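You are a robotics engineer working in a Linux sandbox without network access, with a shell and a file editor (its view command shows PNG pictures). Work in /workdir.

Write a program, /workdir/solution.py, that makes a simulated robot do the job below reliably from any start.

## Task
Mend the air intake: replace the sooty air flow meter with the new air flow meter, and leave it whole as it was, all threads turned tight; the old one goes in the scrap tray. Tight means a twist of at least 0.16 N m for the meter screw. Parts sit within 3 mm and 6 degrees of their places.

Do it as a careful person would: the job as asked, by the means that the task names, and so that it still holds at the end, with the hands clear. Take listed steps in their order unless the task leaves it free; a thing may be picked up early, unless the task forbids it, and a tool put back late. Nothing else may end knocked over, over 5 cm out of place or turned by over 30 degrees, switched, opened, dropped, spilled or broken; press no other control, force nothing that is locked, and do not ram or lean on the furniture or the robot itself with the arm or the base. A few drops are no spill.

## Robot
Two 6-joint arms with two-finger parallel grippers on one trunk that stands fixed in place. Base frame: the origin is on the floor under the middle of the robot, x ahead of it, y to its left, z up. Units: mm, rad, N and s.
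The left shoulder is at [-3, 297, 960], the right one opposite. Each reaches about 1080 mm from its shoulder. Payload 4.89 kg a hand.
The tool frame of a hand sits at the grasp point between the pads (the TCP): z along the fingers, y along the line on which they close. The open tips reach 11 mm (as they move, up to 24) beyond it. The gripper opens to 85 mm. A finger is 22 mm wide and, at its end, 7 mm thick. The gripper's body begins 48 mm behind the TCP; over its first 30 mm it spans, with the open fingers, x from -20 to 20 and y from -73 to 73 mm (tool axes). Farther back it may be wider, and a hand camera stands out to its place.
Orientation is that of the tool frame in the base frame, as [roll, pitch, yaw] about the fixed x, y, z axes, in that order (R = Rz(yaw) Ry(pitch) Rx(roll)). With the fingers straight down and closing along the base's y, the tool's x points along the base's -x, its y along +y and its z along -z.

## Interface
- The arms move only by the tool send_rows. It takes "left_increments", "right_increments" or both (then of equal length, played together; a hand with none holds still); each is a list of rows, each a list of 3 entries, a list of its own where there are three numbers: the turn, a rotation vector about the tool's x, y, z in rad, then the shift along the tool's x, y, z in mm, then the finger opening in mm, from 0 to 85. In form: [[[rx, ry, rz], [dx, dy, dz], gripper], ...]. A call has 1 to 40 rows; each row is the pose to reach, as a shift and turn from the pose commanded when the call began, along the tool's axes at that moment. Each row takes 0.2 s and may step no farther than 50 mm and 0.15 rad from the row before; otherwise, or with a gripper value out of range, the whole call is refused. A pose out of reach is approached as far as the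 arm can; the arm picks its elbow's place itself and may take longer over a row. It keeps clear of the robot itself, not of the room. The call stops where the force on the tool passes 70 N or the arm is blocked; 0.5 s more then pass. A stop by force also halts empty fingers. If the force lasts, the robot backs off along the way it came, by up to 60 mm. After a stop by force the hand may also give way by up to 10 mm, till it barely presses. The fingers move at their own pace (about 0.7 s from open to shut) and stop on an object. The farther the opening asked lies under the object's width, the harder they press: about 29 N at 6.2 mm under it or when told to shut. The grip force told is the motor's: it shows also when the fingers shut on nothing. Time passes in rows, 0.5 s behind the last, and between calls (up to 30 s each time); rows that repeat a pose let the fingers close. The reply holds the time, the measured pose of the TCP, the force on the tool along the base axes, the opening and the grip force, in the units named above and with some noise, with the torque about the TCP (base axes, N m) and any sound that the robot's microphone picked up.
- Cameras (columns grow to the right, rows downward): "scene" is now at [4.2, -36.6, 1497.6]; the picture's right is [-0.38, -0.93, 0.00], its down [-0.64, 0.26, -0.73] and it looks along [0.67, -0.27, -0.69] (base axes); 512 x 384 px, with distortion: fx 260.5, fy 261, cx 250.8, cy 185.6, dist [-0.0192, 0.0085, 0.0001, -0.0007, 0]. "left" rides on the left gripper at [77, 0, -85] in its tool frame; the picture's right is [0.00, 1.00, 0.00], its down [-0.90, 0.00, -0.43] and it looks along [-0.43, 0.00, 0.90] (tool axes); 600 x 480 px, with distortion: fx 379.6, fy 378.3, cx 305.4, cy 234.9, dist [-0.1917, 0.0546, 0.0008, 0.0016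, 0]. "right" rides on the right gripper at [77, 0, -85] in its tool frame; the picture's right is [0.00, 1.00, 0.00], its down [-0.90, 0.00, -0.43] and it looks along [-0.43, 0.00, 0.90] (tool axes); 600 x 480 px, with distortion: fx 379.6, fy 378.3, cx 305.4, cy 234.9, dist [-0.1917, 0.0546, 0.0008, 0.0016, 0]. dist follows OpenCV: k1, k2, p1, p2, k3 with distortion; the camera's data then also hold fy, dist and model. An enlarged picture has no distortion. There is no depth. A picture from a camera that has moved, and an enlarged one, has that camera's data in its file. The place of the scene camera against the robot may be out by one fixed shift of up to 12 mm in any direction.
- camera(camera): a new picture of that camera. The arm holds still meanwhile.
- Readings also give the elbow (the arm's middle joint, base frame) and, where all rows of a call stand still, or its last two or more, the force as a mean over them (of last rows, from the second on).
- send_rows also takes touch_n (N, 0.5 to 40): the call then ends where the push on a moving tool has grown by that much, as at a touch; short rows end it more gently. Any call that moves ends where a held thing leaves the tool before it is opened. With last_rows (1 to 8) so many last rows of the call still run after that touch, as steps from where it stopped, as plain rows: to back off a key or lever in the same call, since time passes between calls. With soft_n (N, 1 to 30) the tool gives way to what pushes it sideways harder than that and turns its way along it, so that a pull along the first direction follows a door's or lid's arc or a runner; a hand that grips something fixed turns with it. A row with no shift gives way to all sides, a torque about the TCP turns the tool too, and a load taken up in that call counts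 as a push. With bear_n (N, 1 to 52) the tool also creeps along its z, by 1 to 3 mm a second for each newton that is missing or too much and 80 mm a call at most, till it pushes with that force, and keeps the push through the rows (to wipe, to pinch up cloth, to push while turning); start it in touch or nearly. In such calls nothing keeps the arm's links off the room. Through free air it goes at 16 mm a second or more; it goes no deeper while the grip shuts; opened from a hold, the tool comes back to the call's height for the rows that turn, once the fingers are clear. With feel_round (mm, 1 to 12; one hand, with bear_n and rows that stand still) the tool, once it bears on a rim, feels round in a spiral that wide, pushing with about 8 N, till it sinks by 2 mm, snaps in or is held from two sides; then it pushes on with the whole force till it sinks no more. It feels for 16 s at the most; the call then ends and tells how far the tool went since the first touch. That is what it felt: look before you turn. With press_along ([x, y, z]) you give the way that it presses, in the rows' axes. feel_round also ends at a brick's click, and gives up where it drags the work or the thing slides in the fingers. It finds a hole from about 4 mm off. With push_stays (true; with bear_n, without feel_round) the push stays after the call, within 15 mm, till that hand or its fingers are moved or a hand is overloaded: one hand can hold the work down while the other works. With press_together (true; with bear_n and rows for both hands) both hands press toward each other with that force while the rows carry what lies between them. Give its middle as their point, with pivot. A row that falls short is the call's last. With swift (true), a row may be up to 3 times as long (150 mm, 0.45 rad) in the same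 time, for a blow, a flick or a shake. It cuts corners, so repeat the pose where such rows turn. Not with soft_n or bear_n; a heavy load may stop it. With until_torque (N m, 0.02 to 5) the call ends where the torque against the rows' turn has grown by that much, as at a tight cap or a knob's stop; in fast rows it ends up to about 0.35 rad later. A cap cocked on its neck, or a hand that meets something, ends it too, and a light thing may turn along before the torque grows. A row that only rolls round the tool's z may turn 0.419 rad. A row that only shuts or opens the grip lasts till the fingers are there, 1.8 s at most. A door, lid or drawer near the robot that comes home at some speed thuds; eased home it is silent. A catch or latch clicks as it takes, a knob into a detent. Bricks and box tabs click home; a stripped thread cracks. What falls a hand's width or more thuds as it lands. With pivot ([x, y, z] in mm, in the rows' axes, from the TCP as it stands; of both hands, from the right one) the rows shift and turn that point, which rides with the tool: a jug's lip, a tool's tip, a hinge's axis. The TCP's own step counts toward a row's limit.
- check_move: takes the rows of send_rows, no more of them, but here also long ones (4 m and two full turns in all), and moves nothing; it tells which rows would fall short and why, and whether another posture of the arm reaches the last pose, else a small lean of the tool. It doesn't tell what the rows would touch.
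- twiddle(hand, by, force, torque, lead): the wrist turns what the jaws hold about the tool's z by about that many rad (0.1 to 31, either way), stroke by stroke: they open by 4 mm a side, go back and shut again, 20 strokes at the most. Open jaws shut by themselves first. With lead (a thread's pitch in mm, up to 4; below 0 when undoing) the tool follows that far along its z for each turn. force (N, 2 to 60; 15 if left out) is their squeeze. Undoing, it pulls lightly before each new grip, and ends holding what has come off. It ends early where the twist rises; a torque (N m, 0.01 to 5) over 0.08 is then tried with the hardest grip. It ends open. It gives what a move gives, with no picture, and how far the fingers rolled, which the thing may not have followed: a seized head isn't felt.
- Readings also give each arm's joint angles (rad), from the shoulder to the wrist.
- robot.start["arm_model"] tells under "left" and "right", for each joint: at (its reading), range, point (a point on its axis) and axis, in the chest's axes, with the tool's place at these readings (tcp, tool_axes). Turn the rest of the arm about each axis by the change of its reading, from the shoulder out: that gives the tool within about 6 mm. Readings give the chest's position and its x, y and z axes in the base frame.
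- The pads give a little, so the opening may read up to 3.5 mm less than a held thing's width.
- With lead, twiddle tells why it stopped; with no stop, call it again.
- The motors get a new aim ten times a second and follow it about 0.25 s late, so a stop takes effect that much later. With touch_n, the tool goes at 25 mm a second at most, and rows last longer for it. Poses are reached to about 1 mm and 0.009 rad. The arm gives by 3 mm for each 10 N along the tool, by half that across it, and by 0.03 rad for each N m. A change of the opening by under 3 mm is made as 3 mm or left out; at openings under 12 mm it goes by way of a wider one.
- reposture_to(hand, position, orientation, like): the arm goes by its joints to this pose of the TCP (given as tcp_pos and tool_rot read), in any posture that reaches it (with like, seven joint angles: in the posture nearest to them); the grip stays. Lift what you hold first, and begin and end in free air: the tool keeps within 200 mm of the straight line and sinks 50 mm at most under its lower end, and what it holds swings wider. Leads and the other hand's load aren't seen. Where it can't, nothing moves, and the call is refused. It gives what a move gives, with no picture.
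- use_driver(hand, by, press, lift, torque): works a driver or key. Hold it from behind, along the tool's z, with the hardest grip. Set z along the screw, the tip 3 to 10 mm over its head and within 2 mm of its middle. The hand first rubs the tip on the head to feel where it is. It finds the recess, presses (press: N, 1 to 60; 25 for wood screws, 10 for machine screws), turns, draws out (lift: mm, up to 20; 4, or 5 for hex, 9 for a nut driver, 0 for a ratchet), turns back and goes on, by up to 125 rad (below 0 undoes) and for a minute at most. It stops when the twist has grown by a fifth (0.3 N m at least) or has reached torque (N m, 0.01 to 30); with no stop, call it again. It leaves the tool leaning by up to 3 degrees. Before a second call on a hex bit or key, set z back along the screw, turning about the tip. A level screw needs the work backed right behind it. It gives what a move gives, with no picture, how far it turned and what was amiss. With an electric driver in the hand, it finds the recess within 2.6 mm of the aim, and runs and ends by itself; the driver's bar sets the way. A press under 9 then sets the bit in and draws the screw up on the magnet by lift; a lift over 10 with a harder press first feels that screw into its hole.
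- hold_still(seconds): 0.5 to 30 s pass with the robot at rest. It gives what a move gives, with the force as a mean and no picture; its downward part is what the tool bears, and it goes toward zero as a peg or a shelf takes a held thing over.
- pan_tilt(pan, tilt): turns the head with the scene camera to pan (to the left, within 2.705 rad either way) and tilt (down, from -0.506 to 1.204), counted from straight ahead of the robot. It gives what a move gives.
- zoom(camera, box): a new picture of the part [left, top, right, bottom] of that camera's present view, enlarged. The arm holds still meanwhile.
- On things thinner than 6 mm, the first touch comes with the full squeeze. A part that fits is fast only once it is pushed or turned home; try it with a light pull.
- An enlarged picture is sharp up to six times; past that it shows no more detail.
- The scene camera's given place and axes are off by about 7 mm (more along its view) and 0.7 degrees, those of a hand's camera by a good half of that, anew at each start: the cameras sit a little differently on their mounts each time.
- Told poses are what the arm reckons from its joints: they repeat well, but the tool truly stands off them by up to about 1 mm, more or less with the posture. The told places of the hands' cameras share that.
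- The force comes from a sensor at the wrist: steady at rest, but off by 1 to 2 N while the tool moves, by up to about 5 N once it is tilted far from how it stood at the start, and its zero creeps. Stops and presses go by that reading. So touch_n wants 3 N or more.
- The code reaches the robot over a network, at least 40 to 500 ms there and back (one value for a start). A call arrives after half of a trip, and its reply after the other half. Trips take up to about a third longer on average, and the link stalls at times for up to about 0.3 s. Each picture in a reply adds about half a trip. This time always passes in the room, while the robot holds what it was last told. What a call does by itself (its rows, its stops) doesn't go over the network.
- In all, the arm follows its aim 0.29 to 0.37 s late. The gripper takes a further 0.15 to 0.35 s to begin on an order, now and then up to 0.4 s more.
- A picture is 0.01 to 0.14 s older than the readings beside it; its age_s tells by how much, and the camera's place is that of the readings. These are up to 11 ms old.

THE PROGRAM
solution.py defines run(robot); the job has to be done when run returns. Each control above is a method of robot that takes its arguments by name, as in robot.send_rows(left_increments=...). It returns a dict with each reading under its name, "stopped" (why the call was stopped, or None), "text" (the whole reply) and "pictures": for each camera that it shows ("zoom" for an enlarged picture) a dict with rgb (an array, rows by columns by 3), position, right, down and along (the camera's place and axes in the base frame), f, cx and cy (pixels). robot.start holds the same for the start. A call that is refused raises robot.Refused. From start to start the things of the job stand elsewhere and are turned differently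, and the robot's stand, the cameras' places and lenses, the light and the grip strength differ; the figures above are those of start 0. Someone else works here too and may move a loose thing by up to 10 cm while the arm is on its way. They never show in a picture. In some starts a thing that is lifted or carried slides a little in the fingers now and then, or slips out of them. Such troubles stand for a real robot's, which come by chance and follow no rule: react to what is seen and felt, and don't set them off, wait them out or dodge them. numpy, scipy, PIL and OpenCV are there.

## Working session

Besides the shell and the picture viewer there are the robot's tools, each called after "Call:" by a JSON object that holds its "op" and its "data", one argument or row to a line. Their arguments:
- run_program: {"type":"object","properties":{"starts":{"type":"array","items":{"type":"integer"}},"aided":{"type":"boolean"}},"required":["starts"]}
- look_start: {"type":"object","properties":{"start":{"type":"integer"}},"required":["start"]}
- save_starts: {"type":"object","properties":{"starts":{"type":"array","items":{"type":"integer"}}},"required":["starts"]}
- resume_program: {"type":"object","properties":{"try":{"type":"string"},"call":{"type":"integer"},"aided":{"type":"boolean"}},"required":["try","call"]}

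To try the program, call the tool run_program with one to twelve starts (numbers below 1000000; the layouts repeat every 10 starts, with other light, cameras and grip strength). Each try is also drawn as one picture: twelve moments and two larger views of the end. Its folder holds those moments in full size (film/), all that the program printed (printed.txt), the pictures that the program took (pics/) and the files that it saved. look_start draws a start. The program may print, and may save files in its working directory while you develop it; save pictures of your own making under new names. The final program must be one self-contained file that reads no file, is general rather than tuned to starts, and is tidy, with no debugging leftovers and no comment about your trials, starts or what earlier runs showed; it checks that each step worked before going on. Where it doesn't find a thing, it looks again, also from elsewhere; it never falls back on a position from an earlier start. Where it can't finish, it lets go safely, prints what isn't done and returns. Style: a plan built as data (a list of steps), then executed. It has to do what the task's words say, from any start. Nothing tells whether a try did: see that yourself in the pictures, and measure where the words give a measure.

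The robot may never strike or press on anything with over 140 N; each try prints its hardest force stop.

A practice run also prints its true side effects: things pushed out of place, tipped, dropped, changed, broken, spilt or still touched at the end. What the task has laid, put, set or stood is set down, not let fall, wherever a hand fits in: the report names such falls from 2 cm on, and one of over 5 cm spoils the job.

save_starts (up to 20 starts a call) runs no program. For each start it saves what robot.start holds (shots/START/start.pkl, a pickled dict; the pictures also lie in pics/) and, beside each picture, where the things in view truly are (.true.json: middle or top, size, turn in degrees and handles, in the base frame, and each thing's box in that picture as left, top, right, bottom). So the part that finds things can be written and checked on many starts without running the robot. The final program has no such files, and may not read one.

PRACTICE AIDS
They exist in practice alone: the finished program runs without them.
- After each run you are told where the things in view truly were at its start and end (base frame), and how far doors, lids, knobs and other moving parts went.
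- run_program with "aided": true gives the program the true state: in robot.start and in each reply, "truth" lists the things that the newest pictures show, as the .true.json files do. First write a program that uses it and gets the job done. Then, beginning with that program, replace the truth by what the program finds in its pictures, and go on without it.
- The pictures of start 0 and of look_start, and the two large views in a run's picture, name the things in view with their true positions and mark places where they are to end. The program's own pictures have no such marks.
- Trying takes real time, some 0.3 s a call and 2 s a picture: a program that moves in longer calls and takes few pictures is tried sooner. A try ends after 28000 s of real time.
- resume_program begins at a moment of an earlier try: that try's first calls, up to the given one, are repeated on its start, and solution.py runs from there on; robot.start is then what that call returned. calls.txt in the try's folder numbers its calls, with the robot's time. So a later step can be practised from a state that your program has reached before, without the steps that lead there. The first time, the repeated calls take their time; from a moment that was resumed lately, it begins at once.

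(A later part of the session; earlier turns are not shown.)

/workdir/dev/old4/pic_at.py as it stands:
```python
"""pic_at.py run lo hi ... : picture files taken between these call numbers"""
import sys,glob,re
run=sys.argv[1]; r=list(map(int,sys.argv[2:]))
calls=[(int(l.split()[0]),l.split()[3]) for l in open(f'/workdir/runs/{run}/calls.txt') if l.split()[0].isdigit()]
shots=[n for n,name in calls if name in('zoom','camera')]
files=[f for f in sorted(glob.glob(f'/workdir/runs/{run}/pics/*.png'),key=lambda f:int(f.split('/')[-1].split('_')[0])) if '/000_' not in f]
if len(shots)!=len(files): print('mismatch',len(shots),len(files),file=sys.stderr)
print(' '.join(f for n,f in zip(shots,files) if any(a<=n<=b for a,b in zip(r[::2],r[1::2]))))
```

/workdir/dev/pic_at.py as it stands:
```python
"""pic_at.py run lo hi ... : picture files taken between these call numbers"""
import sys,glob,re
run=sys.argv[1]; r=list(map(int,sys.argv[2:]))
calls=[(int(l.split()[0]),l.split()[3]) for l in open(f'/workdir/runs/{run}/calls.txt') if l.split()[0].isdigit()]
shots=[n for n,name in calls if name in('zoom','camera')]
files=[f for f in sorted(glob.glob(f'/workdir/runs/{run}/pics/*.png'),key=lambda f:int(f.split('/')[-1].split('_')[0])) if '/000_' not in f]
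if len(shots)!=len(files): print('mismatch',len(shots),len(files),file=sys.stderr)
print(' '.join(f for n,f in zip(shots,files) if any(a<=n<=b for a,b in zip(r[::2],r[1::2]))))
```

```bash
cd /workdir/dev && cat p62_driver.py p64_screws.py p90_plan.py
```

```text
    # ---- the driver: the rack is reached only with leaning fingers, so the left hand takes it in between

    def depots_at(self, spot):
        """Ways for the left hand to hold the driver over a spot: the slack of its joints, and the driver's and the tool's poses."""
        left = self.left
        for yaw in np.radians([-45, -60, -75, -90, -30]):
            depot, axes = Pose(spot + 65.0 * UP, rz(yaw - math.pi / 2)), facing(yaw, math.radians(65))
            tool = Pose(depot(37.0 * UP) - 8.0 * axes[:, 2], axes)
            q = left.chain.posture(tool)
            if q is not None and self.room.clearance(left, tool, WIDE, ("left arm",)) > 18.0:
                yield np.minimum(q - left.chain.range[:, 0], left.chain.range[:, 1] - q).min(), depot, tool

    def choose_depot(self):
        """Choose where the left hand is to hold the driver by its blade: over bare bench beside the work."""
        stand = self.room["stand"].p
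        aside = stand + 240.0 * unit(flat(stand - self.room["intake"].p))
        for radius, apart in ((70.0, 215.0), (45.0, 215.0), (45.0, 185.0), (20.0, 160.0)):
            spots = [spot for spot in self.sight.free_spots(radius, aside, count=120) if np.linalg.norm(spot - stand) > apart
                     and self.right.chain.posture(Pose(spot + 245.0 * UP, facing(0.0))) is not None]
            options = [(np.linalg.norm(spot - aside) / 300.0 - min(slack, 0.45), depot, tool)
                       for spot in spots[:12] for slack, depot, tool in self.depots_at(spot)]
            if options:
                _, self.depot, self.left_post = min(options, key=lambda option: option[0])
                return
        raise Trouble("there is no room to pass the driver from hand to hand")

    def move_left(self, goal):
        self.room.remove("left arm")
        try:
            self.room.travel(self.left, goal, WIDE)
        finally:
            self.room.put_arm(self.left)

    def park_left(self):
        self.move_left(self.sight.parking(self.left))

    def ready_left(self):
        """Bring the open left hand to its post."""
        if np.linalg.norm(self.left.tool.p - self.left_post.p) > 3.0:
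            if np.linalg.norm(flat(self.right.tool.p - self.depot.p)) < 330.0:
                self.sight.park(self.right)
            self.move_left(self.left_post)
        if self.left.width < WIDE - 5.0:
            self.left.grip(WIDE)
            self.room.put_arm(self.left)

    def align_driver(self, place):
        """Bring the driver to a pose close by, however it has slid in the fingers on the way."""
        self.sight.follow_driver()
        self.room.travel(self.right, self.tool_for(place))

    def pass_driver(self, then=None):
        """Pass the driver from the right hand to the left, turned so that a given grasp can follow.
        Returns False if the hands cannot meet as it is held."""
        left, right = self.left, self.right
        if not right.load.shows_handle or right.load.passes > 2:
            return False
        right.load.passes += 1
        self.ready_left()
        places = spun(self.depot, 6)
        if then:
            places = [place for place in places if self.fits_hand(place @ then.tool, then.width + 14.0, "driver")
                      and self.awkward(place @ then.tool) < lean_of(then.tool) ** 2 + 0.06] or places
        place = self.place_for_load(places, 1.7) or self.place_for_load(spun(self.depot, 6), 1.7)
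        if place is None:
            return False
        self.room.travel(right, self.tool_for(place.moved(85.0 * UP)))
        self.align_driver(place.moved(65.0 * UP))
        if right.feel(self.tool_for(place), 6.0, 5.0) > 5.0:
            raise Trouble("the driver met the left fingers")
        if not 3.5 < left.grip(0.0) < 8.0:
            left.grip(WIDE)
            raise Trouble("the left fingers did not close on the driver's blade")
        left.load = Load("driver", DRIVER, left.tool.inverse() @ place, left.width)
        self.room.put_arm(left)
        self.let_go()
        return True

    def take_from_left(self, grasp):
        self.take("driver", grasp)
        self.left.load = None
        self.left.grip(WIDE)
        self.room.put_arm(self.left)
        self.lift()

    def pick_up_driver(self):
        """Find the driver and lift it with the right hand. The left makes way for one that lies
        on the bench close by, or leans on it where it cannot be taken."""
        pose = self.sight.find_loose("driver")
        self.driver_yaw = pose.yaw if self.driver_yaw is None else self.driver_yaw
        handle, left_arm = pose(HANDLE_MIDDLE * UP), self.room.things["left arm"]
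        wish = ("driver", RACK_GRASPS if pose.tilt < 0.5 else LYING_GRASPS, spun(self.depot, 6), 1.7)
        if left_arm.distance(handle + np.outer([0, 90, 180], UP)).min() < 200.0 \
                and (handle[2] < self.sight.level + 50.0 or not self.can_take(*wish)):
            self.sight.park(self.right)
            self.left.feel(self.left.aim.moved(60.0 * UP), 15.0, 5.0)
            self.park_left()
        self.pick_up(*wish)

    def fetch_driver(self, then=None):
        """Get the driver into the left hand, from wherever it is."""
        if self.left.load:
            self.left.rest()
            return
        for _ in range(3):
            if not self.right.load:
                self.pick_up_driver()
            if self.pass_driver(then):
                return
            self.lay_handier()
        raise Trouble("the driver cannot be passed to the left hand")

    def wield_driver(self):
        """Get the driver into the right hand, along its fingers."""
        arm = self.right
        if arm.load and arm.load.shows_handle and lean_of(arm.load.in_hand) < 0.15:
            self.inspect_load()
            if drives_well(arm.load.in_hand, arm.width) and arm.load.in_hand.p[2] < 110.0:
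                return
        self.fetch_driver()
        pose = self.sight.find_near("driver")
        grasps = [grasp for grasp in driver_grasps([0.0]) if grasp.cost == 0.0]
        grasps = [grasp for grasp in grasps if abs((pose @ grasp.tool).R[:, 1] @ self.depot.R[:, 1]) > 0.85]
        self.take_from_left(self.choose_grasp("driver", pose, (grasps, [pose])))
        self.inspect_load()

    def rack_place(self):
        return Pose(self.room["rack"]((RACK_TOP - RACK_DEPTH) * UP), rz(self.driver_yaw))

    def sink_driver(self, place):
        """Lower the driver into the rack's hole; where it catches, try again close by."""
        arm = self.right
        for radius, count in ((0.0, 1), (1.8, 6), (3.6, 10), (6.0, 12)):
            for angle in np.linspace(0.0, 2 * math.pi, count, endpoint=False):
                there = place.moved(radius * heading(angle))
                over = self.tool_for(there.moved((RACK_DEPTH + 7.0) * UP))
                arm.go(over, step=8.0)
                if arm.feel(self.tool_for(there.moved((RACK_DEPTH - 20.0) * UP)), 6.0, 2.5) < 3.0:
                    return self.lower(there, 14.0)
                arm.go(over, step=8.0)
        raise Trouble("the driver does not go into the rack's hole")

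    def return_driver(self):
        """Stand the driver in its rack, turned as it was."""
        if self.driver_yaw is None:
            return
        if "rack" not in self.room:
            self.sight.find_standing("rack")
        for _ in range(3):
            home = self.rack_place()
            if "driver" in self.room and not self.left.load:
                pose = self.sight.find_near("driver")
                if pose.tilt < 0.1 and np.linalg.norm(pose.p - home.p) < 6.0:
                    return
            self.fetch_driver(self.choose_grasp("driver", home, (RACK_GRASPS, [home])))
            self.sight.find_standing("rack")
            pose = self.sight.find_near("driver")
            self.take_from_left(self.choose_grasp("driver", pose, *((RACK_GRASPS, spun(self.rack_place(), n)) for n in (1, 12))))
            place = self.bring_over("rack", lambda: [self.rack_place()], RACK_DEPTH + 35.0) \
                or self.bring_over("rack", lambda: spun(self.rack_place(), 12), RACK_DEPTH + 35.0)
            if place:
                self.align_driver(place.moved((RACK_DEPTH + 16.0) * UP))
                self.sink_driver(place)
        raise Trouble("the driver does not stand in its rack")

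    # ---- the screws

    def over_screw(self, head, sense, height):
        """The upright tool pose with the driver's tip over a screw, wound up for a stroke."""
        arm = self.right
        tool = Pose(head + 110.0 * UP, facing(yaw_of(head - arm.base)))
        q = arm.chain.posture(tool)
        axes = tool.R @ rz(-sense * STROKE / 2 - arm.chain.roll_sign * q[5])
        return Pose(head + height * UP - axes @ arm.load.in_hand.p, axes)

    def roll_rows(self, angles, start=Pose(np.zeros(3))):
        """Rows that roll the tool about the driver's tip, from a pose given in the tool's axes."""
        tip = self.right.load.in_hand.p
        poses = [start @ Pose(tip - rz(angle) @ tip, rz(angle)) for angle in angles]
        return [(turn_of(pose.R), pose.p) for pose in poses]

    def stroke(self, head, angle, rows, torque):
        """Press the driver's tip into a screw and turn it; notes and returns how high the head then stands."""
        arm = self.right
        shift = (head + 1.0 * UP - (arm.aim @ arm.load.in_hand).p) @ arm.aim.R
        angles = np.r_[0.0, 0.0, np.linspace(0.0, angle, rows + 1), angle, angle]
        arm.send(self.roll_rows(angles, Pose(shift)), bear_n=10.0, until_torque=torque)
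        head[2] = (arm.tool @ arm.load.in_hand).p[2] + RECESS
        return head[2] - self.room["intake"].p[2]

    def wind_back(self, sense):
        """Draw the driver out of the recess, set it upright, turn it back for the next stroke and look at it."""
        arm = self.right
        angle = -sense * STROKE / 2 - arm.roll
        angles = np.linspace(0.0, angle, math.ceil(abs(angle) / 0.4) + 1)
        tip, upright = arm.load.in_hand.p, turn(np.cross(UP, -UP @ arm.aim.R))
        arm.send(self.roll_rows([0.0], Pose(-6.0 * UP)) + self.roll_rows([0.0], Pose(-12.0 * UP))
                 + self.roll_rows(angles, Pose(tip - upright @ tip - 12.0 * UP, upright)))
        self.check_driver()

    def check_driver(self):
        if not (self.sight.follow_driver() and drives_well(self.right.load.in_hand, self.right.width)):
            raise Trouble("the driver has shifted in the fingers")

    def draw_out(self):
        """Ease the twist, under which the tip would stick, and lift the driver off the screw."""
        arm = self.right
        for _ in range(3):
            for _ in range(6):
                if arm.load and abs(arm.moment[2]) > 0.09:
                    arm.send(self.roll_rows([-math.copysign(0.03, arm.moment[2])] * 3))
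            if arm.feel(arm.aim.moved(30.0 * UP), 22.0, 3.0) < 20.0:
                return
        raise Trouble("the driver sticks in the screw")

    def set_driver(self, k, sense):
        """Bring the driver's tip close over a screw in the intake; returns the place of its head."""
        if self.heads[k] is None:
            self.heads[k] = self.sight.see_screw(self.room["intake"], k)
        if self.heads[k] is None:
            raise Trouble("the screw is not to be seen")
        self.wield_driver()
        self.room.travel(self.right, self.over_screw(self.heads[k], sense, 35.0))
        self.check_driver()
        self.right.go(self.over_screw(self.heads[k], sense, 5.0), step=8.0)
        return self.heads[k]

    def undo_screw(self, k):
        """Turn a screw of the old meter till it rises no more."""
        arm = self.right
        head, heights = self.set_driver(k, -1), []
        try:
            while len(heights) < 16:
                heights.append(self.stroke(head, -STROKE, 12, 0.55))
                high, stays = heights[-1] > SCREW_FREE - 2.5, len(heights) > 2 and heights[-1] - heights[-2] < 0.25
                if high and (arm.stopped or len(heights) > 8 and (stays or heights[-1] - heights[0] > 4.0)):
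                    return
                if high and stays and abs(heights[-1] - heights[-3]) < 0.4:
                    return
                if arm.stopped or heights[-1] < max(heights + [SCREW_TIGHT]) - 2.5:
                    break
                if stays and len(heights) > 3 and heights[-1] - heights[-4] < 0.3:
                    break
                self.wind_back(-1)
            self.heads[k] = None
            raise Trouble("the driver does not turn the screw out")
        finally:
            self.draw_out()

    def first_in_reach(self, tools):
        for tool in tools:
            if self.right.chain.posture(tool) is not None:
                return tool
        raise Trouble("the hand does not reach the ear")

    def take_screw(self, meter, k):
        """Lift a loose screw out of an ear of a meter; returns whether it came."""
        arm, outward = self.right, math.copysign(1.0, EARS[k][0])
        grasp = grasp_at([3.5 * outward, 0, -7.5], -UP, [0, -outward, 0], SCREW_HEAD)
        tools = [Pose(self.heads[k], rz(meter.yaw + swing)) @ grasp.tool for swing in SWINGS]
        tool = self.first_in_reach(tools)
        self.room.travel(arm, tool.backed(25.0), 20.0)
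        for rise in (0.0, 1.6):
            if arm.feel(tool.moved(rise * UP), 5.0, 2.0) > 2.0:
                raise Trouble("the fingers met something on the way to the screw")
            miss = (tool.inverse() @ arm.tool).p
            if abs(arm.grip(0.0) - SCREW_HEAD) < 2.0:
                break
            arm.grip(20.0)
        else:
            raise Trouble("the fingers did not close on the screw's head")
        arm.load = Load("screw", SCREW, grasp.tool.inverse().moved(-miss * [1, 0, 1]), arm.width)
        if arm.feel(arm.aim.moved(25.0 * UP), 15.0, 2.5) < 6.0:
            return True
        arm.load = None
        arm.grip(20.0)
        arm.go(arm.aim.backed(30.0), step=8.0)
        return False

    def insert_screw(self, meter, k):
        """Stand the held screw in an ear of a meter; where it catches, try again close by. It is in
        when it gets down to its place, or clearly deeper than where it met the ear's top."""
        arm = self.right
        places = [Pose(meter(EARS[k] + SCREW_LENGTH * UP), rz(meter.yaw + swing)) for swing in SWINGS]
        self.room.travel(arm, self.first_in_reach(map(self.tool_for, places)).moved(25.0 * UP))
        self.sight.inspect_screw()
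        first, stops = self.first_in_reach(map(self.tool_for, places)), {}
        shifts = sorted(itertools.product((0.0, 1.2, -1.2, 2.4, -2.4), (0.0, 1.0, -1.0), [0.0]),
                        key=lambda shift: abs(shift[0]) + 1.5 * abs(shift[1]))
        while shifts:
            shift = shifts.pop(0)
            tool = first @ Pose(shift)
            arm.go(tool.moved(11.0 * UP), step=8.0)
            stops[shift] = arm.feel(tool, 3.0, 1.0)
            enough = np.clip(max(stops.values()) - 4.3, 1.5, 3.5)
            if stops[shift] < enough:
                arm.load = None
                arm.grip(20.0)
                return arm.go(arm.aim.backed(30.0), step=8.0)
            arm.go(tool.moved(11.0 * UP), step=4.0)
            shifts[:0] = [other for other in stops if stops[other] < enough][:1]
        raise Trouble("the screw does not go into the ear")

    def move_screw(self, k, source, target):
        """Move a loose screw from its ear of one meter to the same ear of the other."""
        arm = self.right
        for _ in range(3):
            if arm.load and arm.load.name == "screw":
                self.locate(target)
            else:
                self.fetch_driver()
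                self.locate(target)
                self.heads[k] = self.sight.see_loose_screw(self.room[source], k)
                if self.heads[k] is None:
                    self.heads[k] = self.sight.see_loose_screw(self.locate(source), k)
                if self.heads[k] is None:
                    break
                if not self.take_screw(self.room[source], k):
                    if self.seated(source):
                        self.undo_screw(k)
                    continue
            self.insert_screw(self.room[target], k)
            break
        self.heads[k] = self.sight.see_loose_screw(self.room[target], k)
        if self.heads[k] is None:
            raise Trouble(f"the screw does not stand in the {target}'s ear")

    def drive_screw(self, k):
        """Turn a screw of the new meter down, and then tight."""
        arm = self.right
        head = self.set_driver(k, 1)
        heights = [head[2] - self.room["intake"].p[2]]
        try:
            while len(heights) < 18:
                heights.append(self.stroke(head, STROKE, 14 if heights[-1] > SCREW_TIGHT + 2.6 else 35, 0.14))
                if heights[-1] < min(heights[-2], SCREW_FREE) - 3.5:
                    break
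                if (arm.stopped or arm.moment[2] > 0.08) and self.tighten():
                    if heights[-1] < SCREW_TIGHT + 2.8:
                        print(f"Screw {k + 1} is down and holds against {arm.moment[2]:.2f} N m.")
                        return
                    break
                if len(heights) > 5 and abs(heights[-1] - heights[-5]) < 0.4:
                    break
                self.wind_back(1)
            self.heads[k] = None
            raise Trouble("the driver does not turn the screw down")
        finally:
            self.draw_out()

    def tighten(self):
        """Turn on in small steps till the twist is well over what is asked; gives up if it stays low."""
        arm, twists = self.right, []
        while arm.roll < 2.97 and (len(twists) < 5 or twists[-1] > 0.08):
            arm.send(self.roll_rows([0.025 if twists and twists[-1] > 0.12 else 0.05] * 4), bear_n=10.0)
            twists.append(arm.moment[2])
            if twists[-1] > 2.0 * TIGHT or sum(twists[-4:]) > 4 * 1.5 * TIGHT:
                return True
        return False


# ---------------------------------------------------------------- the plan

# A meter is never carried with loose screws in its ears: they wait in the other one meanwhile.
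PLAN = [
    ("look over the bench", Job.survey),
    ("calibrate the hand's camera", Job.calibrate),
    ("find the old meter in the intake", Job.find_seat),
    ("stand the new meter in the meter stand", Job.stand_meter, NEW),
    ("choose where to pass the driver", Job.choose_depot),
    ("bring the left hand there", Job.ready_left),
    ("fetch the driver", Job.fetch_driver),
    ("undo the first screw", Job.undo_screw, 0),
    ("undo the second screw", Job.undo_screw, 1),
    ("park the first screw in the new meter", Job.move_screw, 0, OLD, NEW),
    ("park the second screw in the new meter", Job.move_screw, 1, OLD, NEW),
    ("stand the old meter in the meter stand", Job.stand_meter, OLD),
    ("park the first screw in the old meter", Job.move_screw, 0, NEW, OLD),
    ("park the second screw in the old meter", Job.move_screw, 1, NEW, OLD),
    ("push the new meter home", Job.fit_new_meter),
    ("set the first screw in the new meter", Job.move_screw, 0, OLD, NEW),
    ("set the second screw in the new meter", Job.move_screw, 1, OLD, NEW),
    ("drive the first screw tight", Job.drive_screw, 0),
    ("drive the second screw tight", Job.drive_screw, 1),
    ("stand the driver in its rack", Job.return_driver),
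    ("lay the old meter in the scrap tray", Job.scrap_old_meter),
    ("take the hands clear", Job.clear_hands),
]
GIVE_UP = [
    ("set down what is held", Job.set_down),
    ("stand the driver in its rack", Job.return_driver),
    ("take the hands clear", Job.clear_hands),
]
ATTEMPTS, ALIKE = 30, 7


def carry_out(job, title, step, *arguments):
    """Do one step, again after a trouble unless the same one keeps coming; returns whether it worked."""
    troubles = collections.Counter()
    while sum(troubles.values()) < ATTEMPTS and ALIKE not in troubles.values():
        try:
            if troubles:
                job.recover()
            step(job, *arguments)
            return True
        except Exception as trouble:
            print(f"{title}: {trouble}")
            troubles[str(trouble)] += 1
            if isinstance(trouble, Slipped):
                job.lose(trouble.name, trouble.pose)
    return False


def run(robot):
    job = Job(robot)
    for number, step in enumerate(PLAN):
        if not carry_out(job, *step):
            tidied = [step for step in GIVE_UP if carry_out(job, *step)]
            print("Not done: " + "; ".join(step[0] for step in PLAN[number:] if step not in tidied) + ".")
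            return
    print("Done.")
```

```bash
cd /workdir/dev && sed -n 1,32p p50_sight.py; sed -n 108,410p p50_sight.py; sed -n 496,530p p50_sight.py
```

```text
# ---------------------------------------------------------------- finding things

def rim_scores(view, rims, yaw, placed):
    """How well a screw's rims lie along a picture's edges, for each of the ways in which they are placed."""
    spokes = [(heading(yaw + middle + angle), radius, z)
              for radius, z, middle, half, count in rims for angle in np.linspace(-half, half, count)]
    points = np.array([radius * spoke + z * UP for spoke, radius, z in spokes])
    points, ahead = placed(points), placed(points + 0.1 * np.cross(UP, [spoke for spoke, _, _ in spokes]))
    along = view.project(ahead) - view.project(points)
    x, y = np.moveaxis(along / np.linalg.norm(along, axis=-1, keepdims=True), -1, 0)
    image = cv2.GaussianBlur(brightness(view), (0, 0), 1.0)
    dx, dy = (view.sample(cv2.Sobel(image, cv2.CV_32F, k, 1 - k), points) for k in (1, 0))
    return np.tanh((np.abs(dx * y - dy * x) - np.abs(dx * x + dy * y)) / 0.14).mean(axis=1)


def find_screw(view, guess, reach):
    """The middle of a screw's head on the level of the guess, by its shining ring or else its rims; or None."""
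    image = np.exp(brightness(view) - 5.0)
    grid, scores = round_scores(view, image, guess, reach, (2.9, 3.65), (4.8, 6.0))
    best = np.unravel_index(scores.argmax(), scores.shape)
    if scores[best] < 0.15:
        return None
    centre, radius, share = trace_circle(view, image, grid[best], SCREW_RING, 0.7, ridge=True)
    if share > 0.6 and abs(radius - SCREW_RING) < 0.25:
        return centre
    places = level_grid(grid[best], 1.5, 0.1).reshape(-1, 1, 3)
    scores = rim_scores(view, TOP_RIMS, yaw_of(view.p - guess), lambda points: points + places)
    return places[scores.argmax(), 0] if scores.max() > 0.6 else None


            if name != "stand":
                return name != "rack" or np.linalg.norm(pose.p - self.room["stand"].p) > 60.0
            wood, holes = (view.sample(shade, pose(points)[None]) for points in (STAND_HOLES * [1, 0, 1], STAND_HOLES))
            return (wood - holes).max() > 0.4

        level = None if sized else self.level + kind.height
        return spot(view, kind.feature(view), kind.levels, kind.seen, level, kind.period, fits,
                    convex=name not in ("intake", "rack"), least={"stand": 0.7, "leaflet": 0.8}.get(name, 0.55))

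    def map_bench(self):
        """Note all that the head's first pictures show."""
        self.edges = ConvexHull(self.bare_places()[:, :2]).equations
        for name in ("intake", "leaflet", "tray", "driver", "rack"):
            near, within = (self.room["driver"].p, 60.0) if name == "rack" and "driver" in self.room else (self.room["stand"].p, 900.0)
            pose = self.spot(self.overview[0], name, near, within) or self.spot(self.overview[1], name, near, within)
            if pose:
                self.room.put(name, pose)
        self.bare = self.bare_places()

    def shows_bare(self, view, places):
        """At which places of a grid round the stand a view shows bare bench."""
        free = view.shows(places)
        for solid in self.room.others("bench"):
            free &= ~solid.hides(view.p, places)
        close = free & (np.linalg.norm(places - self.room["stand"].p, axis=-1) < 220.0)
        for feature, tolerance in ((warmth, 0.09), (brightness, 0.4)):
            values = view.sample(feature(view), places)
            free &= np.abs(values - np.median(values[close])) < tolerance
        labels = ndimage.label(ndimage.binary_opening(free))[0]
        return labels == 1 + np.bincount(labels[close])[1:].argmax()

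    def bare_places(self):
        """Points at which the head's first pictures show bare bench, each with the room round it."""
        places, (near, wide) = level_grid(self.room["stand"].p, 800.0, 10.0), self.overview
        bare = self.shows_bare(near, places) | self.shows_bare(wide, places) & ~near.shows(places)
        return np.c_[places[bare], 10.0 * ndimage.distance_transform_edt(bare)[bare] - 5.0]

    def inside_edges(self, place):
        """How far a place lies inside the bench's edges."""
        return -(self.edges @ [place[0], place[1], 1.0]).max()

    def free_spots(self, radius, near, apart=25.0, count=40):
        """Bare places on the bench, some way apart; first those near a point and not near an edge."""
        places = self.bare[self.bare[:, 3] > radius, :3]
        for solid in self.room.others("bench", "left arm"):
            places = places[solid.distance(places + 10.0 * UP) > radius]
        costs = [np.linalg.norm(flat(place - near)) + 1.5 * max(0.0, 160.0 - self.inside_edges(place)) for place in places]
        places, spots = places[np.argsort(costs)], []
        while len(places) and len(spots) < count:
            spots.append(places[0])
            places = places[np.linalg.norm(places - places[0], axis=1) > apart]
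        return spots

    def survey(self):
        """Find the meter stand, whose size tells the bench's height, and the things round it."""
        for view in self.overviews():
            stand = self.spot(view, "stand", within=1200.0, sized=True)
            if stand:
                stand = fit_outline([view], warmth, STAND, stand, [0, 0, 0.1, 40, 40, 40], [6, 4, 3], 0.03)[0]
                self.room.put("bench", Pose(stand.p), BENCH)
                self.room.put("stand", stand)
                self.overview = (view, self.head.wide)
                return self.map_bench()
        raise Trouble("the meter stand is not to be seen")

    def calibrate(self):
        """Learn how the hand's camera sits on its mount, and the bench's height, from the stand's holes."""
        target = self.room["stand"]([0, 0, STAND_TOP])
        for _ in self.room.tour(self.arm, target, 330.0, 20, 2):
            view = self.eye.picture()
            stand = self.spot(view, "stand", target, 250.0, sized=True)
            if stand:
                break
        else:
            self.survey()
            raise Trouble("the meter stand is not where it was")
        stand = fit_outline([view], warmth, STAND, stand, [0, 0, 0.1, 20, 20, 20], [4, 3, 2], 0.03)[0]
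        self.room.put("bench", Pose(stand.p), BENCH)
        self.room.put("stand", stand)
        marks, sightings = stand(STAND_HOLES), []
        for distance, pitch, count in ((225.0, 42, 2), (185.0, 14, 4)):
            for view in self.look_round(marks.mean(axis=0), 68.0, distance, pitch, count, upright=pitch < 20):
                holes = [find_hole(view, mark, STAND_HOLE, 18.0) for mark in marks]
                sightings += [(view, k, view.project(hole)) for k, hole in enumerate(holes) if hole is not None]
        if len(sightings) < 6:
            raise Trouble("the stand's holes are not to be seen")
        mount, marks, misses = fit_mount(sightings, marks, np.linalg.norm(STAND_HOLES[1] - STAND_HOLES[0]))
        if misses.max() > 0.8:
            raise Trouble("the views of the stand do not agree")
        self.eye.mount = mount
        stand = Pose(marks.mean(axis=0) - STAND_TOP * UP, rz(yaw_of(marks[1] - marks[0]) - math.pi / 2))
        self.room.put("bench", Pose(stand.p), BENCH)
        self.room.put("stand", stand)
        seen = self.spot(self.overview[0], "stand", stand.p, 40.0)
        if seen:
            self.head.mount[3:] += self.overview[0].told_R.T @ (stand.p - seen.p)
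        for view in self.overview:
            view.remount(self.head.mount)
        self.map_bench()

    def rough_places(self, name):
        """Where a standing thing may be: where it last was, then where the head sees it."""
        if name in self.room:
            yield self.room[name]
        for view in self.overviews():
            pose = self.spot(view, name, self.room["stand"].p)
            if pose:
                self.note_standing(name, pose)
                yield pose

    def note_standing(self, name, pose):
        """Note the pose of a standing thing; meters go along with the stand."""
        if name == "stand":
            old = self.room[name]
            pose = Pose(pose.p, rz(old.yaw + wrap(pose.yaw - old.yaw, math.pi)))
            for meter in [meter for meter in (NEW, OLD) if meter in self.room and self.in_stand(self.room[meter])]:
                self.room.put(meter, pose @ old.inverse() @ self.room[meter])
        self.room.put(name, pose)

    def fit_standing(self, view, name, pose):
        kind = KINDS[name]
        return fit_outline([view], kind.feature, kind.seen, pose, [0, 0, 0.1, 5, 5, 0], [4, 2, 1.5], 0.03,
                           ignored=[self.ignored(view, name)])

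    def find_standing(self, name):
        """Find the stand, the rack or the tray from close by."""
        top = np.vstack(KINDS[name].parts)[:, 2].max()
        for rough in self.rough_places(name):
            for _ in self.room.tour(self.arm, rough([0, 0, top]), 270.0, 20, 2, skip=(name,)):
                view = self.eye.look(rough([0, 0, top / 2]), 135.0)
                pose = self.spot(view, name, rough.p, 200.0)
                if not pose:
                    view = self.eye.picture()
                    pose = self.spot(view, name, rough.p, 200.0)
                pose, share = self.fit_standing(view, name, pose) if pose else (None, 0.0)
                if share > 0.3:
                    if name == "rack":
                        hole = find_hole(self.eye.look(pose(top * UP), 25.0), pose(top * UP), RACK_HOLE, 8.0)
                        pose = pose if hole is None else Pose(hole - top * UP, pose.R)
                    self.note_standing(name, pose)
                    return self.room[name]
        raise Trouble(f"the {name} is not to be seen")

    def still_stands(self, name):
        """Whether a picture from where the hand is shows a standing thing at its noted pose."""
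        seen, share = self.fit_standing(self.eye.picture(), name, self.room[name])
        return share > 0.45 and np.linalg.norm(seen.p - self.room[name].p) < 3.0

    def tray_holds_meter(self):
        """Whether something of a meter's size hides the tray's floor, and nothing lies over its rim."""
        tray = self.find_standing("tray")
        view = self.eye.look(tray(12.0 * UP), 100.0)
        inside = level_grid(12.0 * UP, 60.0, 1.0)[15:-15]
        rim = np.vstack([np.linspace(a, b, 60) for a, b in itertools.pairwise(
            np.array([[1, 1, 1], [-1, 1, 1], [-1, -1, 1], [1, -1, 1], [1, 1, 1]]) * [66.0, 51.0, 24.0])])[None]
        inside, rim = (view.sample(redness(view), tray(points)) for points in (inside, rim))
        dull = 0.5 * np.median(inside)
        return np.sum(inside < dull) > 700 and ndimage.uniform_filter1d((rim[0] < dull) * 1.0, 8).max() < 0.9

    # ---- screws and the seat

    def screw_sightings(self, guess, reach):
        """Views that show a screw's head near a place, each with the head's middle on that level.
        Its ring shines only to some sides, so the side from which one was last seen is tried first."""
        for pitch, count, first in ((12, 2, self.shine), (8, 4, None)):
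            for _ in self.room.tour(self.arm, guess, 175.0, pitch, count, True, (NEW, OLD), first):
                view = self.eye.look(guess, 18.0 + reach)
                point = find_screw(view, guess, reach)
                if point is not None:
                    self.shine = unit(point - view.p)
                    yield view, point

    def see_screw(self, meter, k, reach=4.0):
        """The head of the screw in an ear of a meter, however far it is turned in, or None."""
        guess, rays = meter(EARS[k] + 12.5 * UP), []
        for view, point in self.screw_sightings(guess, reach):
            for other, pixel in rays:
                head, miss = meet([(other, pixel), (view, view.project(point))])
                if miss < 0.6 and np.linalg.norm(view.p - other.p) > 28.0 and abs(head[2] - guess[2]) < 12.0:
                    return head
            rays.append((view, view.project(point)))
        return None

    def see_loose_screw(self, meter, k):
        """The head of a screw that stands loose in an ear of a meter, or None."""
        return next((point for _, point in self.screw_sightings(meter(EARS[k] + SCREW_FREE * UP), 4.0)), None)

    def find_seat(self):
        """Find the old meter in the intake by its two screws and its brown connector; returns the screws' heads."""
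        for rough in self.rough_places("intake"):
            self.room.put(OLD, rough)
            heads = [self.see_screw(rough, k, 20.0) for k in range(2)]
            if any(head is None for head in heads):
                continue
            if abs(np.linalg.norm(heads[1] - heads[0]) - np.linalg.norm(EARS[1] - EARS[0])) > 1.2:
                continue
            view, seats = self.eye.look(np.mean(heads, axis=0), 45.0), []
            for a, b in (heads, heads[::-1]):
                axes = rz(yaw_of(b - a) - yaw_of(EARS[1] - EARS[0]))
                seat = Pose(at_height((a + b) / 2 - axes @ EARS.mean(axis=0), self.level + SEAT), axes)
                seats.append((view.sample(warmth(view), seat(level_grid([0, 21, 13.6], 4.0, 1.0))).mean(), seat, [a, b]))
            _, seat, heads = max(seats, key=lambda s: s[0])
            self.room.put("intake", seat)
            self.room.put(OLD, seat)
            return heads
        raise Trouble("the old meter's screws are not to be seen")

    # ---- things that may lie any way

    def fit(self, views, name, pose, stiff=(0.3, 0.3, 0.3, 8, 8, 8), reaches=(5, 4, 3, 2, 1.5, 1), axes=np.eye(3)):
        feature, least = EDGES[name]
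        return fit_outline(views, feature, KINDS[name].seen, pose, stiff, reaches, least, self.blocks(name),
                           [self.ignored(view, name) for view in views], axes)

    def variants(self, name, pose):
        """A pose and those that look much like it."""
        if name == "driver":
            ends = (Pose(np.zeros(3)), Pose([0, 0, 188.0], turn([math.pi, 0, 0])))
            return [pose @ end @ Pose(np.zeros(3), rz(a)) for end in ends for a in np.radians([0, 20, 40])]
        return [pose @ Pose(np.zeros(3), rz(a)) for a in np.radians([0, 180])]

    def blobs_like(self, view, name):
        """Places at which a view shows a patch of about the colour and size of a thing, the likeliest first."""
        kind, found = KINDS[name], []
        image = kind.feature(view)
        known = self.ignored(view, name) | paint(view, self.room.things["leaflet"].parts if "leaflet" in self.room else [])
        for contour in blobs(np.where(known > 0, np.percentile(image, 20), image), kind.levels, 12, image.size / 6):
            place = view.on_level(contour[:, 0].mean(axis=0), self.level + 25.0)
            area = cv2.contourArea(contour) / view.scale(place) ** 2
            if 420.0 < area < 3600.0 and np.linalg.norm(flat(place - self.arm.base)) < 1150.0 and self.inside_edges(place) > -30.0:
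                patch = cv2.drawContours(np.zeros(image.shape, np.uint8), [contour], 0, 1, -1)
                band = cv2.dilate(patch, np.ones((7, 7), np.uint8)) > patch
                contrast = np.median(image[patch > 0]) - np.median(image[band])
                found.append((min(contrast, 0.7) - 0.4 * abs(math.log(area / 1500.0)), place))
        places = []
        for worth, place in sorted(found, key=lambda f: -f[0]):
            if worth > 0.15 and all(np.linalg.norm(place - other) > 30.0 for other in places):
                places.append(place)
        return places

    def places_about(self, name, centre, count):
        """Where the hand's camera sees the like of a thing, from high over a place."""
        for _ in self.room.tour(self.arm, at_height(centre, self.level + 60.0), 330.0, 12, count, skip=(name,)):
            yield from self.blobs_like(self.eye.picture(), name)[:2]

    def loose_places(self, name):
        """Where a loose thing may be: where it last was, then wherever a camera sees its like."""
        middle = np.vstack(KINDS[name].seen).mean(axis=0)
        if name in self.room:
            yield self.room[name](middle)
        last = self.room[name] if name in self.room else self.lost.get(name, self.room["stand"])
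        yield from self.places_about(name, last(middle), 2)
        for view in self.overviews():
            yield from self.blobs_like(view, name)[:3] + self.blobs_like(self.head.wide, name)[:3]
        for other in ("intake", "rack", "stand"):
            if other in self.room:
                yield from self.places_about(name, self.room[other].p, 3)
        for centre in self.free_spots(30.0, last.p, 230.0):
            yield from self.places_about(name, centre, 1)

    def guesses(self, name, views, place):
        """Sets of poses at which some views may show a thing near a place, the likelier first."""
        kind, ignored = KINDS[name], [self.ignored(view, name) for view in views]
        poses = search_poses(views, kind.feature, kind.seen, place, self.blocks(name), ignored)
        poses = [pose for guess in poses[:1 if name == "driver" else 3] for pose in self.variants(name, guess)]
        if name == "driver":
            yield poses
            lying = [Pose(at_height(place, self.level + 14.0), rz(yaw) @ turn([math.pi / 2, 0, 0])) @ Pose(-z * UP)
                     for yaw in np.radians(np.arange(0, 360, 10)) for z in (70.0, 95.0, 120.0)]
            yield [pose for guess in sweep_poses(views, *EDGES[name], HANDLE, lying, ignored) for pose in self.variants(name, guess)[:3]]
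            return
        poses += [Pose(hole, rz(yaw)) for hole in self.room["stand"](STAND_HOLES)
                  if np.linalg.norm(flat(hole - place)) < 30.0 for yaw in np.radians(np.arange(0, 360, 30))]
        for more, rests, step in ((poses, RESTS + [ON_ITS_HEAD], 12), ([], TIPPED, 20)):
            lying = lying_meters(at_height(place, self.level), rests, step)
            yield more + sweep_poses(views, *EDGES[name], METER, lying, ignored)

    def find_near(self, name):
        """Measure a thing that should be close to its noted pose, or else search for it."""
        if name not in self.room:
            return self.find_loose(name)
        noted, middle = self.room[name], np.vstack(KINDS[name].seen).mean(axis=0)
        if name == "driver":
            views = self.look_round(noted(middle), 55.0, 200.0, 50, 2, skip=(name,))
        else:
            views = self.look_round(noted(8.0 * UP), 46.0, 180.0, 16, 2, upright=True, skip=(name,))
        pose, share = self.fit(views, name, noted, (0.05, 0.05, 0.1, 3, 3, 3), (5, 3, 2, 1.5, 1, 0.6))
        if share < 0.55:
            if self.in_stand(noted):
                self.find_standing("stand")
            pose = self.find_loose(name)
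            if not self.in_stand(pose):
                return pose
            views = self.look_round(pose(8.0 * UP), 46.0, 180.0, 16, 2, upright=True, skip=(name,))
        if name != "driver" and self.in_stand(pose):
            upright = Pose(at_height(pose(8.0 * UP), self.level + STAND_TOP), rz(pose.yaw))
            pose = self.fit(views, name, upright, (0, 0, 0.1, 3, 3, 0), (1.5, 1, 0.6))[0]
        self.room.put(name, pose)
        return pose

    def in_stand(self, meter):
        return meter.tilt < 0.08 and np.linalg.norm(self.room["stand"](STAND_HOLES) - meter.p, axis=1).min() < 3.5

        slid = best([0.0], [0.0], [0.005, 0.005, 0.005, 0.3, 0.5, 6])
        shifted = best((0, -10, 10), (0, -0.2, 0.2), [0.005, 0.15, 0.005, 6, 0.5, 6])
        apart = abs((shifted[0].p - noted.p) @ across) > 4.0 or shifted[0].R[:, 2] @ noted.R[:, 2] < math.cos(0.08)
        pose, share = shifted if shifted[1] > slid[1] + 0.12 and (apart or slid[1] < 0.35) else slid
        if share < 0.35:
            raise Trouble("the driver is not to be seen in the fingers")
        return tool.inverse() @ pose @ middle.inverse()

    def inspect_driver(self):
        """Measure how the driver sits in the fingers: roughly by its handle, then by the end of its shank."""
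        tool, load = self.arm.tool, self.arm.load
        load.handle = self.see_handle()
        pose = tool @ load.handle
        view = self.eye.look(pose(8.0 * UP), 14.0)
        handle = cv2.dilate(paint(view, [pose(part) for part in HANDLE]), np.ones((21, 21), np.uint8))
        fine, share = fit_outline([view], darkness, SHANK, pose, [0, 0, 0, 2, 2, 0], (3.5, 2.5, 1.5, 0.8, 0.4), 0.04,
                                  ignored=[handle], axes=tool.R)
        load.in_hand = tool.inverse() @ (fine if share > 0.4 else pose)
        return load.in_hand, share

    def follow_driver(self):
        """Note how the driver has slid in the fingers; returns whether only along itself."""
        load, seen = self.arm.load, self.see_handle()
        slide = (load.handle.inverse() @ seen).p
        if np.linalg.norm(slide[:2]) > 2.2 or seen.R[:, 2] @ load.handle.R[:, 2] < math.cos(0.06):
            load.in_hand = load.handle = seen
            return False
        if abs(slide[2]) > 0.7:
            load.in_hand, load.handle = load.in_hand @ Pose(slide[2] * UP), load.handle @ Pose(slide[2] * UP)
        return True
```

```bash
cd /workdir/dev && cat xdev.py; cat lib.py | head -60; cat t76.py; cat t75.py; grep -l match_screw t*.py; ls /workdir/runs | tail -14; ls /workdir/runs/060_start139 | head -40
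```

```text
# ======== dev hooks ========
import pickle, time, sys, os, traceback
np.set_printoptions(suppress=True, precision=2, linewidth=170)
Pose.__repr__ = lambda s: f"P({s.p} y{math.degrees(s.yaw):.1f} t{math.degrees(s.tilt):.1f})"
DEV = dict(calls=0, clock=0.0, truth={}, depth=0)
def say(*a): print(f"[{DEV['calls']:4d} {DEV['clock']:6.1f}]" + "  " * DEV['depth'], *a)
def brief(x):
    if isinstance(x, (View, Arm, Job)): return type(x).__name__[0]
    if isinstance(x, Grasp): return f"G(w{x.width} z{x.tool.R[:,2]} y{x.tool.R[:,1]})"
    if isinstance(x, (list, tuple)): return "[" + ", ".join(brief(y) for y in x[:4]) + (f"..{len(x)}" if len(x) > 4 else "") + "]"
    if isinstance(x, (float, np.floating)): return f"{x:.2f}"
    return str(x).replace("\n", "")
class Spy:
    def __init__(s, robot): s.r = robot; s.start = robot.start; s.Refused = robot.Refused; s.note(robot.start)
    def note(s, r):
        DEV['clock'] = r.get('clock', DEV['clock']); DEV['reply'] = r
        tr = r.get('truth') or []
        for n in {t['name'] for t in tr}: DEV['truth'][n] = [t for t in tr if t['name'] == n]
    def __getattr__(s, name):
        if name.startswith('__'): raise AttributeError(name)
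        f = getattr(s.r, name)
        def g(**k):
            DEV['calls'] += 1
            r = f(**k); s.note(r)
            if r.get('stopped'): say('   stop:', str(r['stopped'])[:160])
            for line in r.get('text', '').splitlines():
                if any(w in line.lower() for w in ('sound', 'thud', 'crack', 'click', 'heard')): say('   SOUND:', line[:200])
            return r
        return g
def trace(owner, name, after=None, args=True):
    f = getattr(owner, name) if isinstance(owner, type) else globals()[name]
    def g(*a, **k):
        DEV['depth'] += 1; t0 = time.process_time()
        try: r = f(*a, **k)
        except Trouble as e:
            DEV['depth'] -= 1; say(name, 'RAISED', e); raise
        DEV['depth'] -= 1
        say(name, brief([x for x in a if not isinstance(x, (Job, Sight, Room, Arm))]) if args else '', '->', brief(r), after(*a) if after else '', f'cpu {time.process_time()-t0:.1f}' if time.process_time() - t0 > 1 else '')
        return r
    if isinstance(owner, type): setattr(owner, name, g)
    else: globals()[name] = g
def armstate(a): return f"{a.side[0]} p={a.tool.p} f={a.force} m={a.moment} w={a.width} q5={a.q[5]:.2f}"
def tr(name): return [(t.get('centre'), t.get('yaw'), t.get('tilt')) for t in DEV['truth'].get(name, [])]
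for n in ('find_standing', 'find_holes', 'see_screw', 'see_loose_screw', 'find_seat', 'find_loose', 'find_near', 'still_there', 'inspect_meter', 'inspect_screw', 'still_stands', 'tray_holds_meter', 'inspect_driver', 'see_handle'):
    if hasattr(Sight, n): trace(Sight, n)
trace(Sight, 'calibrate', lambda s: f"mount {np.degrees(s.eye.mount[:3])} {s.eye.mount[3:]} " + str({k: v.pose for k, v in s.room.things.items()}))
trace(Sight, 'survey', lambda s: str({k: v.pose for k, v in s.room.things.items()}))
trace(Arm, 'feel', lambda a, *x: armstate(a)); trace(Arm, 'grip', lambda a, *x: armstate(a))
for n in ('nudge', 'choose_push', 'take', 'let_go', 'lay_handier', 'recover', 'pass_driver', 'take_screw', 'insert_screw'): trace(Job, n)
trace(Job, 'choose_depot', lambda j: f"{j.depot}")
for n in ('choose_grasp', 'place_for_load'): trace(Job, n, args=False)
for n in ('stroke', 'tighten'): trace(Job, n, lambda j, *a: armstate(j.right))
_fit = Sight.fit
def fit_(s, views, name, *a, **k):
    r = _fit(s, views, name, *a, **k); DEV.setdefault('shares', []).append(round(float(r[1]), 2)); return r
Sight.fit = fit_
for n in ('find_loose', 'find_near', 'still_there'):
    def mk(f):
        def g(*a, **k):
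            DEV['shares'] = []
            try: return f(*a, **k)
            finally: say('     shares', DEV['shares'])
        return g
    setattr(Sight, n, mk(getattr(Sight, n)))
_print = print
def print(*a):
    e = sys.exc_info()[1]
    if e is not None and not isinstance(e, Trouble) and not getattr(e, 'shown', 0): e.shown = 1; _print(traceback.format_exc())
    _print(*a)
def freeze(job):
    def enc(o):
        if isinstance(o, Spy): return ('SPY',)
        if isinstance(o, (Grasp, Kind)): return ('NT', type(o).__name__, [enc(x) for x in o])
        if type(o).__name__ in globals() and isinstance(globals()[type(o).__name__], type) and hasattr(o, '__dict__'):
            if id(o) in seen: return ('REF', id(o))
            seen.add(id(o)); return ('OBJ', type(o).__name__, id(o), {k: enc(v) for k, v in o.__dict__.items() if k != 'logs'})
        if isinstance(o, dict): return ('D', {k: enc(v) for k, v in o.items()})
        if isinstance(o, list): return ('L', [enc(v) for v in o])
        if isinstance(o, tuple): return ('T', [enc(v) for v in o])
        return ('V', o)
    seen = set(); return enc(job)
def thaw(e, spy):
    refs = {}
    def dec(e):
        if e[0] == 'SPY': return spy
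        if e[0] == 'NT': return globals()[e[1]](*[dec(x) for x in e[2]])
        if e[0] == 'REF': return refs[e[1]]
        if e[0] == 'OBJ':
            o = refs[e[2]] = object.__new__(globals()[e[1]])
            for k, v in e[3].items(): o.__dict__[k] = dec(v)
            if e[1] == 'Room': o.__dict__.setdefault('failures', [])
            return o
        if e[0] == 'D': return {k: dec(v) for k, v in e[1].items()}
        if e[0] == 'L': return [dec(v) for v in e[1]]
        if e[0] == 'T': return tuple(dec(v) for v in e[1])
        return e[1]
    return dec(e)
def run(robot):
    spy = Spy(robot); first = 0
    if RESUME:
        import base64, zlib
        first, DEV['calls'], e = pickle.loads(zlib.decompress(base64.b64decode(RESUME))); job = thaw(e, spy)
    else: job = Job(spy)
    for number, (title, *step) in enumerate(PLAN):
        if number < first: continue
        pickle.dump((number, DEV['calls'], freeze(job)), open(f'state{number}.pkl', 'wb'))
        if number == STOP: break
        say(f'==== {number} {title}')
        if not carry_out(job, title, *step):
            say('FAILED', title)
            tidied = [step for step in GIVE_UP if carry_out(job, *step)]
            print("Not done: " + "; ".join(step[0] for step in PLAN[number:] if step not in tidied) + ".")
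            break
    else:
        pickle.dump((len(PLAN), DEV['calls'], freeze(job)), open(f'state{len(PLAN)}.pkl', 'wb'))
    if 'extra' in globals(): extra(job)
    say('end'); _print(' ' * int(globals().get('PAD', 1700)) + '.')
_reaches = Arm.objection
def reaches_(s, goals):
    r = _reaches(s, goals)
    if r: say('check_move False', goals[-1], r[:300])
    return r
Arm.objection = reaches_
_arrives = Arm.arrives
def arrives_(s, goals, *a, **k):
    r = _arrives(s, goals, *a, **k)
    if not r: say('FELL SHORT', goals[-1], 'at', s.tool, DEV['reply'].get('text', '')[:500].replace('\n', ' | '))
    return r
Arm.arrives = arrives_
import glob
exec(''.join(open('/workdir/dev/'+f).read() for f in sorted(x.split('/')[-1] for x in glob.glob('/workdir/dev/p[0-9][0-9]_*.py'))))
import pickle, json, time
np.set_printoptions(suppress=True, precision=3, linewidth=160)
def loadpic(path):
    from PIL import Image
    d=json.load(open(path.replace('.png','.json'))); d['rgb']=np.array(Image.open(path).convert('RGB')); return d
def sheet(ims, cols, w=400, out='/workdir/pics/m.png'):
    ims=[cv2.cvtColor(m,cv2.COLOR_GRAY2RGB) if m.ndim==2 else m for m in ims]
    ims=[cv2.resize(m,(w,int(m.shape[0]*w/m.shape[1])),interpolation=cv2.INTER_AREA if m.shape[1]>w else cv2.INTER_CUBIC) for m in ims]
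    h=max(m.shape[0] for m in ims); W=np.zeros((h*((len(ims)+cols-1)//cols),w*min(cols,len(ims)),3),np.uint8)
    for i,m in enumerate(ims): W[(i//cols)*h:(i//cols)*h+m.shape[0],(i%cols)*w:(i%cols+1)*w]=m
    cv2.imwrite(out,W[...,::-1])
def draw(im, view, pts, col=(255,255,0), r=0):
    for q in view.project(np.asarray(pts).reshape(-1,3)):
        if np.all(np.abs(q)<5000): cv2.circle(im,(int(q[0]*8),int(q[1]*8)),max(6,r*8),col,-1 if r==0 else 1,cv2.LINE_AA,3)
def ring(c,r,n=60):
    a=np.linspace(0,2*np.pi,n); return np.asarray(c)+r*np.stack([np.cos(a),np.sin(a),0*a],-1)
def data(s): return pickle.load(open(f'/workdir/runs/014_start{s}/data.pkl','rb'))
def wire(im, view, parts, pose, col=(255,255,0)):
    for part in parts:
        h=cv2.convexHull(np.round(np.clip(view.project(pose(part)),-4000,4000)*8).astype(np.int32)); cv2.polylines(im,[h],True,col,1,cv2.LINE_AA,3)
class NoRobot:
    class Refused(Exception): pass
def thaw(path):
    refs = {}
    def dec(e):
        if e[0] == 'SPY': return NoRobot()
        if e[0] == 'NT': return globals()[e[1]](*[dec(x) for x in e[2]])
        if e[0] == 'REF': return refs[e[1]]
        if e[0] == 'OBJ':
            o = refs[e[2]] = object.__new__(globals()[e[1]])
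            for k, v in e[3].items(): o.__dict__[k] = dec(v)
            if e[1] == 'Room': o.__dict__.setdefault('failures', [])
            return o
        if e[0] == 'D': return {k: dec(v) for k, v in e[1].items()}
        if e[0] == 'L': return [dec(v) for v in e[1]]
        if e[0] == 'T': return tuple(dec(v) for v in e[1])
        return e[1]
    return dec(pickle.load(open('/workdir/runs/'+path,'rb'))[2])
Pose.__repr__ = lambda s: f"P({s.p} y{math.degrees(s.yaw):.1f} t{math.degrees(s.tilt):.1f})"
def handview(job, path, width=85.0):
    d=loadpic('/workdir/runs/'+path); eye=job.sight.eye
    v=View(d, eye.mount); v.load=[]
    if 'right' in path or 'wide' in d:
        tool=Pose(v.told_p, v.told_R) @ eye.in_tool.inverse(); v.hand=hand_parts(tool,width)[:2]
    else: v.hand=[]
    return v
def triples(path='/workdir/dev/triples.pkl'):
    for tag,V,things,P in pickle.load(open(path,'rb')):
        views=[]
        for d in V: v=object.__new__(View); v.__dict__.update(d); views.append(v)
        room=Room()
        for k,(p,R) in things.items(): room.put(k,Pose(p,R),BENCH if k=='bench' else None)
        s=object.__new__(Sight); s.room=room
        yield tag,views,s,Pose(*P)
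exec(open('/workdir/dev/lib.py').read())
import subprocess
ims=[]
for run,lo in (('060_start141',74),('058_start121',74)):
    job=thaw(run+'/state6.pkl'); sg=job.sight; room=job.room
    n0=pickle.load(open('/workdir/runs/'+run+'/state6.pkl','rb'))[1]
    fs=subprocess.run(['python3','dev/pic_at.py',run,str(n0),str(n0+12)],capture_output=True,text=True).stdout.split()[:3]
    views=[handview(job,f.split('runs/')[1],60.) for f in fs]
    place=room['driver'](np.vstack(HANDLE).mean(axis=0))
    print(run,room['driver'],room['rack'])
    for G in sg.guesses('driver',views,place):
        fits=[sg.fit(views,'driver',p) for p in G]
        for g,f in zip(G[:6],fits): print(g,f)
        break
    pose,share=max(fits,key=lambda f:f[1])
    print('from noted',[sg.fit(views,'driver',p) for p in sg.variants('driver',room['driver'])[:3]])
    for v in views:
        im=v.rgb.copy(); wire(im,v,DRIVER,pose); wire(im,v,RACK,room['rack'],(255,0,0)); ims.append(im)
sheet(ims,3,600)
exec(open('/workdir/dev/lib.py').read())
D={d[:2]:d for d in pickle.load(open('/workdir/dev/screws.pkl','rb'))}
out=pickle.load(open('/workdir/dev/screws_out.pkl','rb'))
ims=[]
for name,n,i,f,guess,res,ring_,r in out:
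    present = res is not None or (name=='058_start121' and n in (222,285,347,409))
    if present: continue
    v=View(loadpic(f),D[name,n][3])
    p=find_screw(v,guess,20.0)
    if p is not None:
        places = level_grid(p, 0.2, 0.1).reshape(-1, 1, 3)
        print(name,n,i,rim_scores(v, TOP_RIMS, yaw_of(v.p - guess), lambda points: points + places).max())
        im=v.rgb.copy(); draw(im,v,ring(p,4.5)); ims.append(im)
sheet(ims,6,300)
t64.py
059_start243
059_start245
060_start132
060_start133
060_start134
060_start135
060_start136
060_start137
060_start138
060_start139
060_start140
060_start141
060_start142
060_start147
calls.txt
film
film.png
pics
printed.txt
solution.py
state0.pkl
state1.pkl
state10.pkl
state11.pkl
state12.pkl
state13.pkl
state14.pkl
state15.pkl
state16.pkl
state17.pkl
state18.pkl
state19.pkl
state2.pkl
state20.pkl
state21.pkl
state22.pkl
state3.pkl
state4.pkl
state5.pkl
state6.pkl
state7.pkl
state8.pkl
state9.pkl
```

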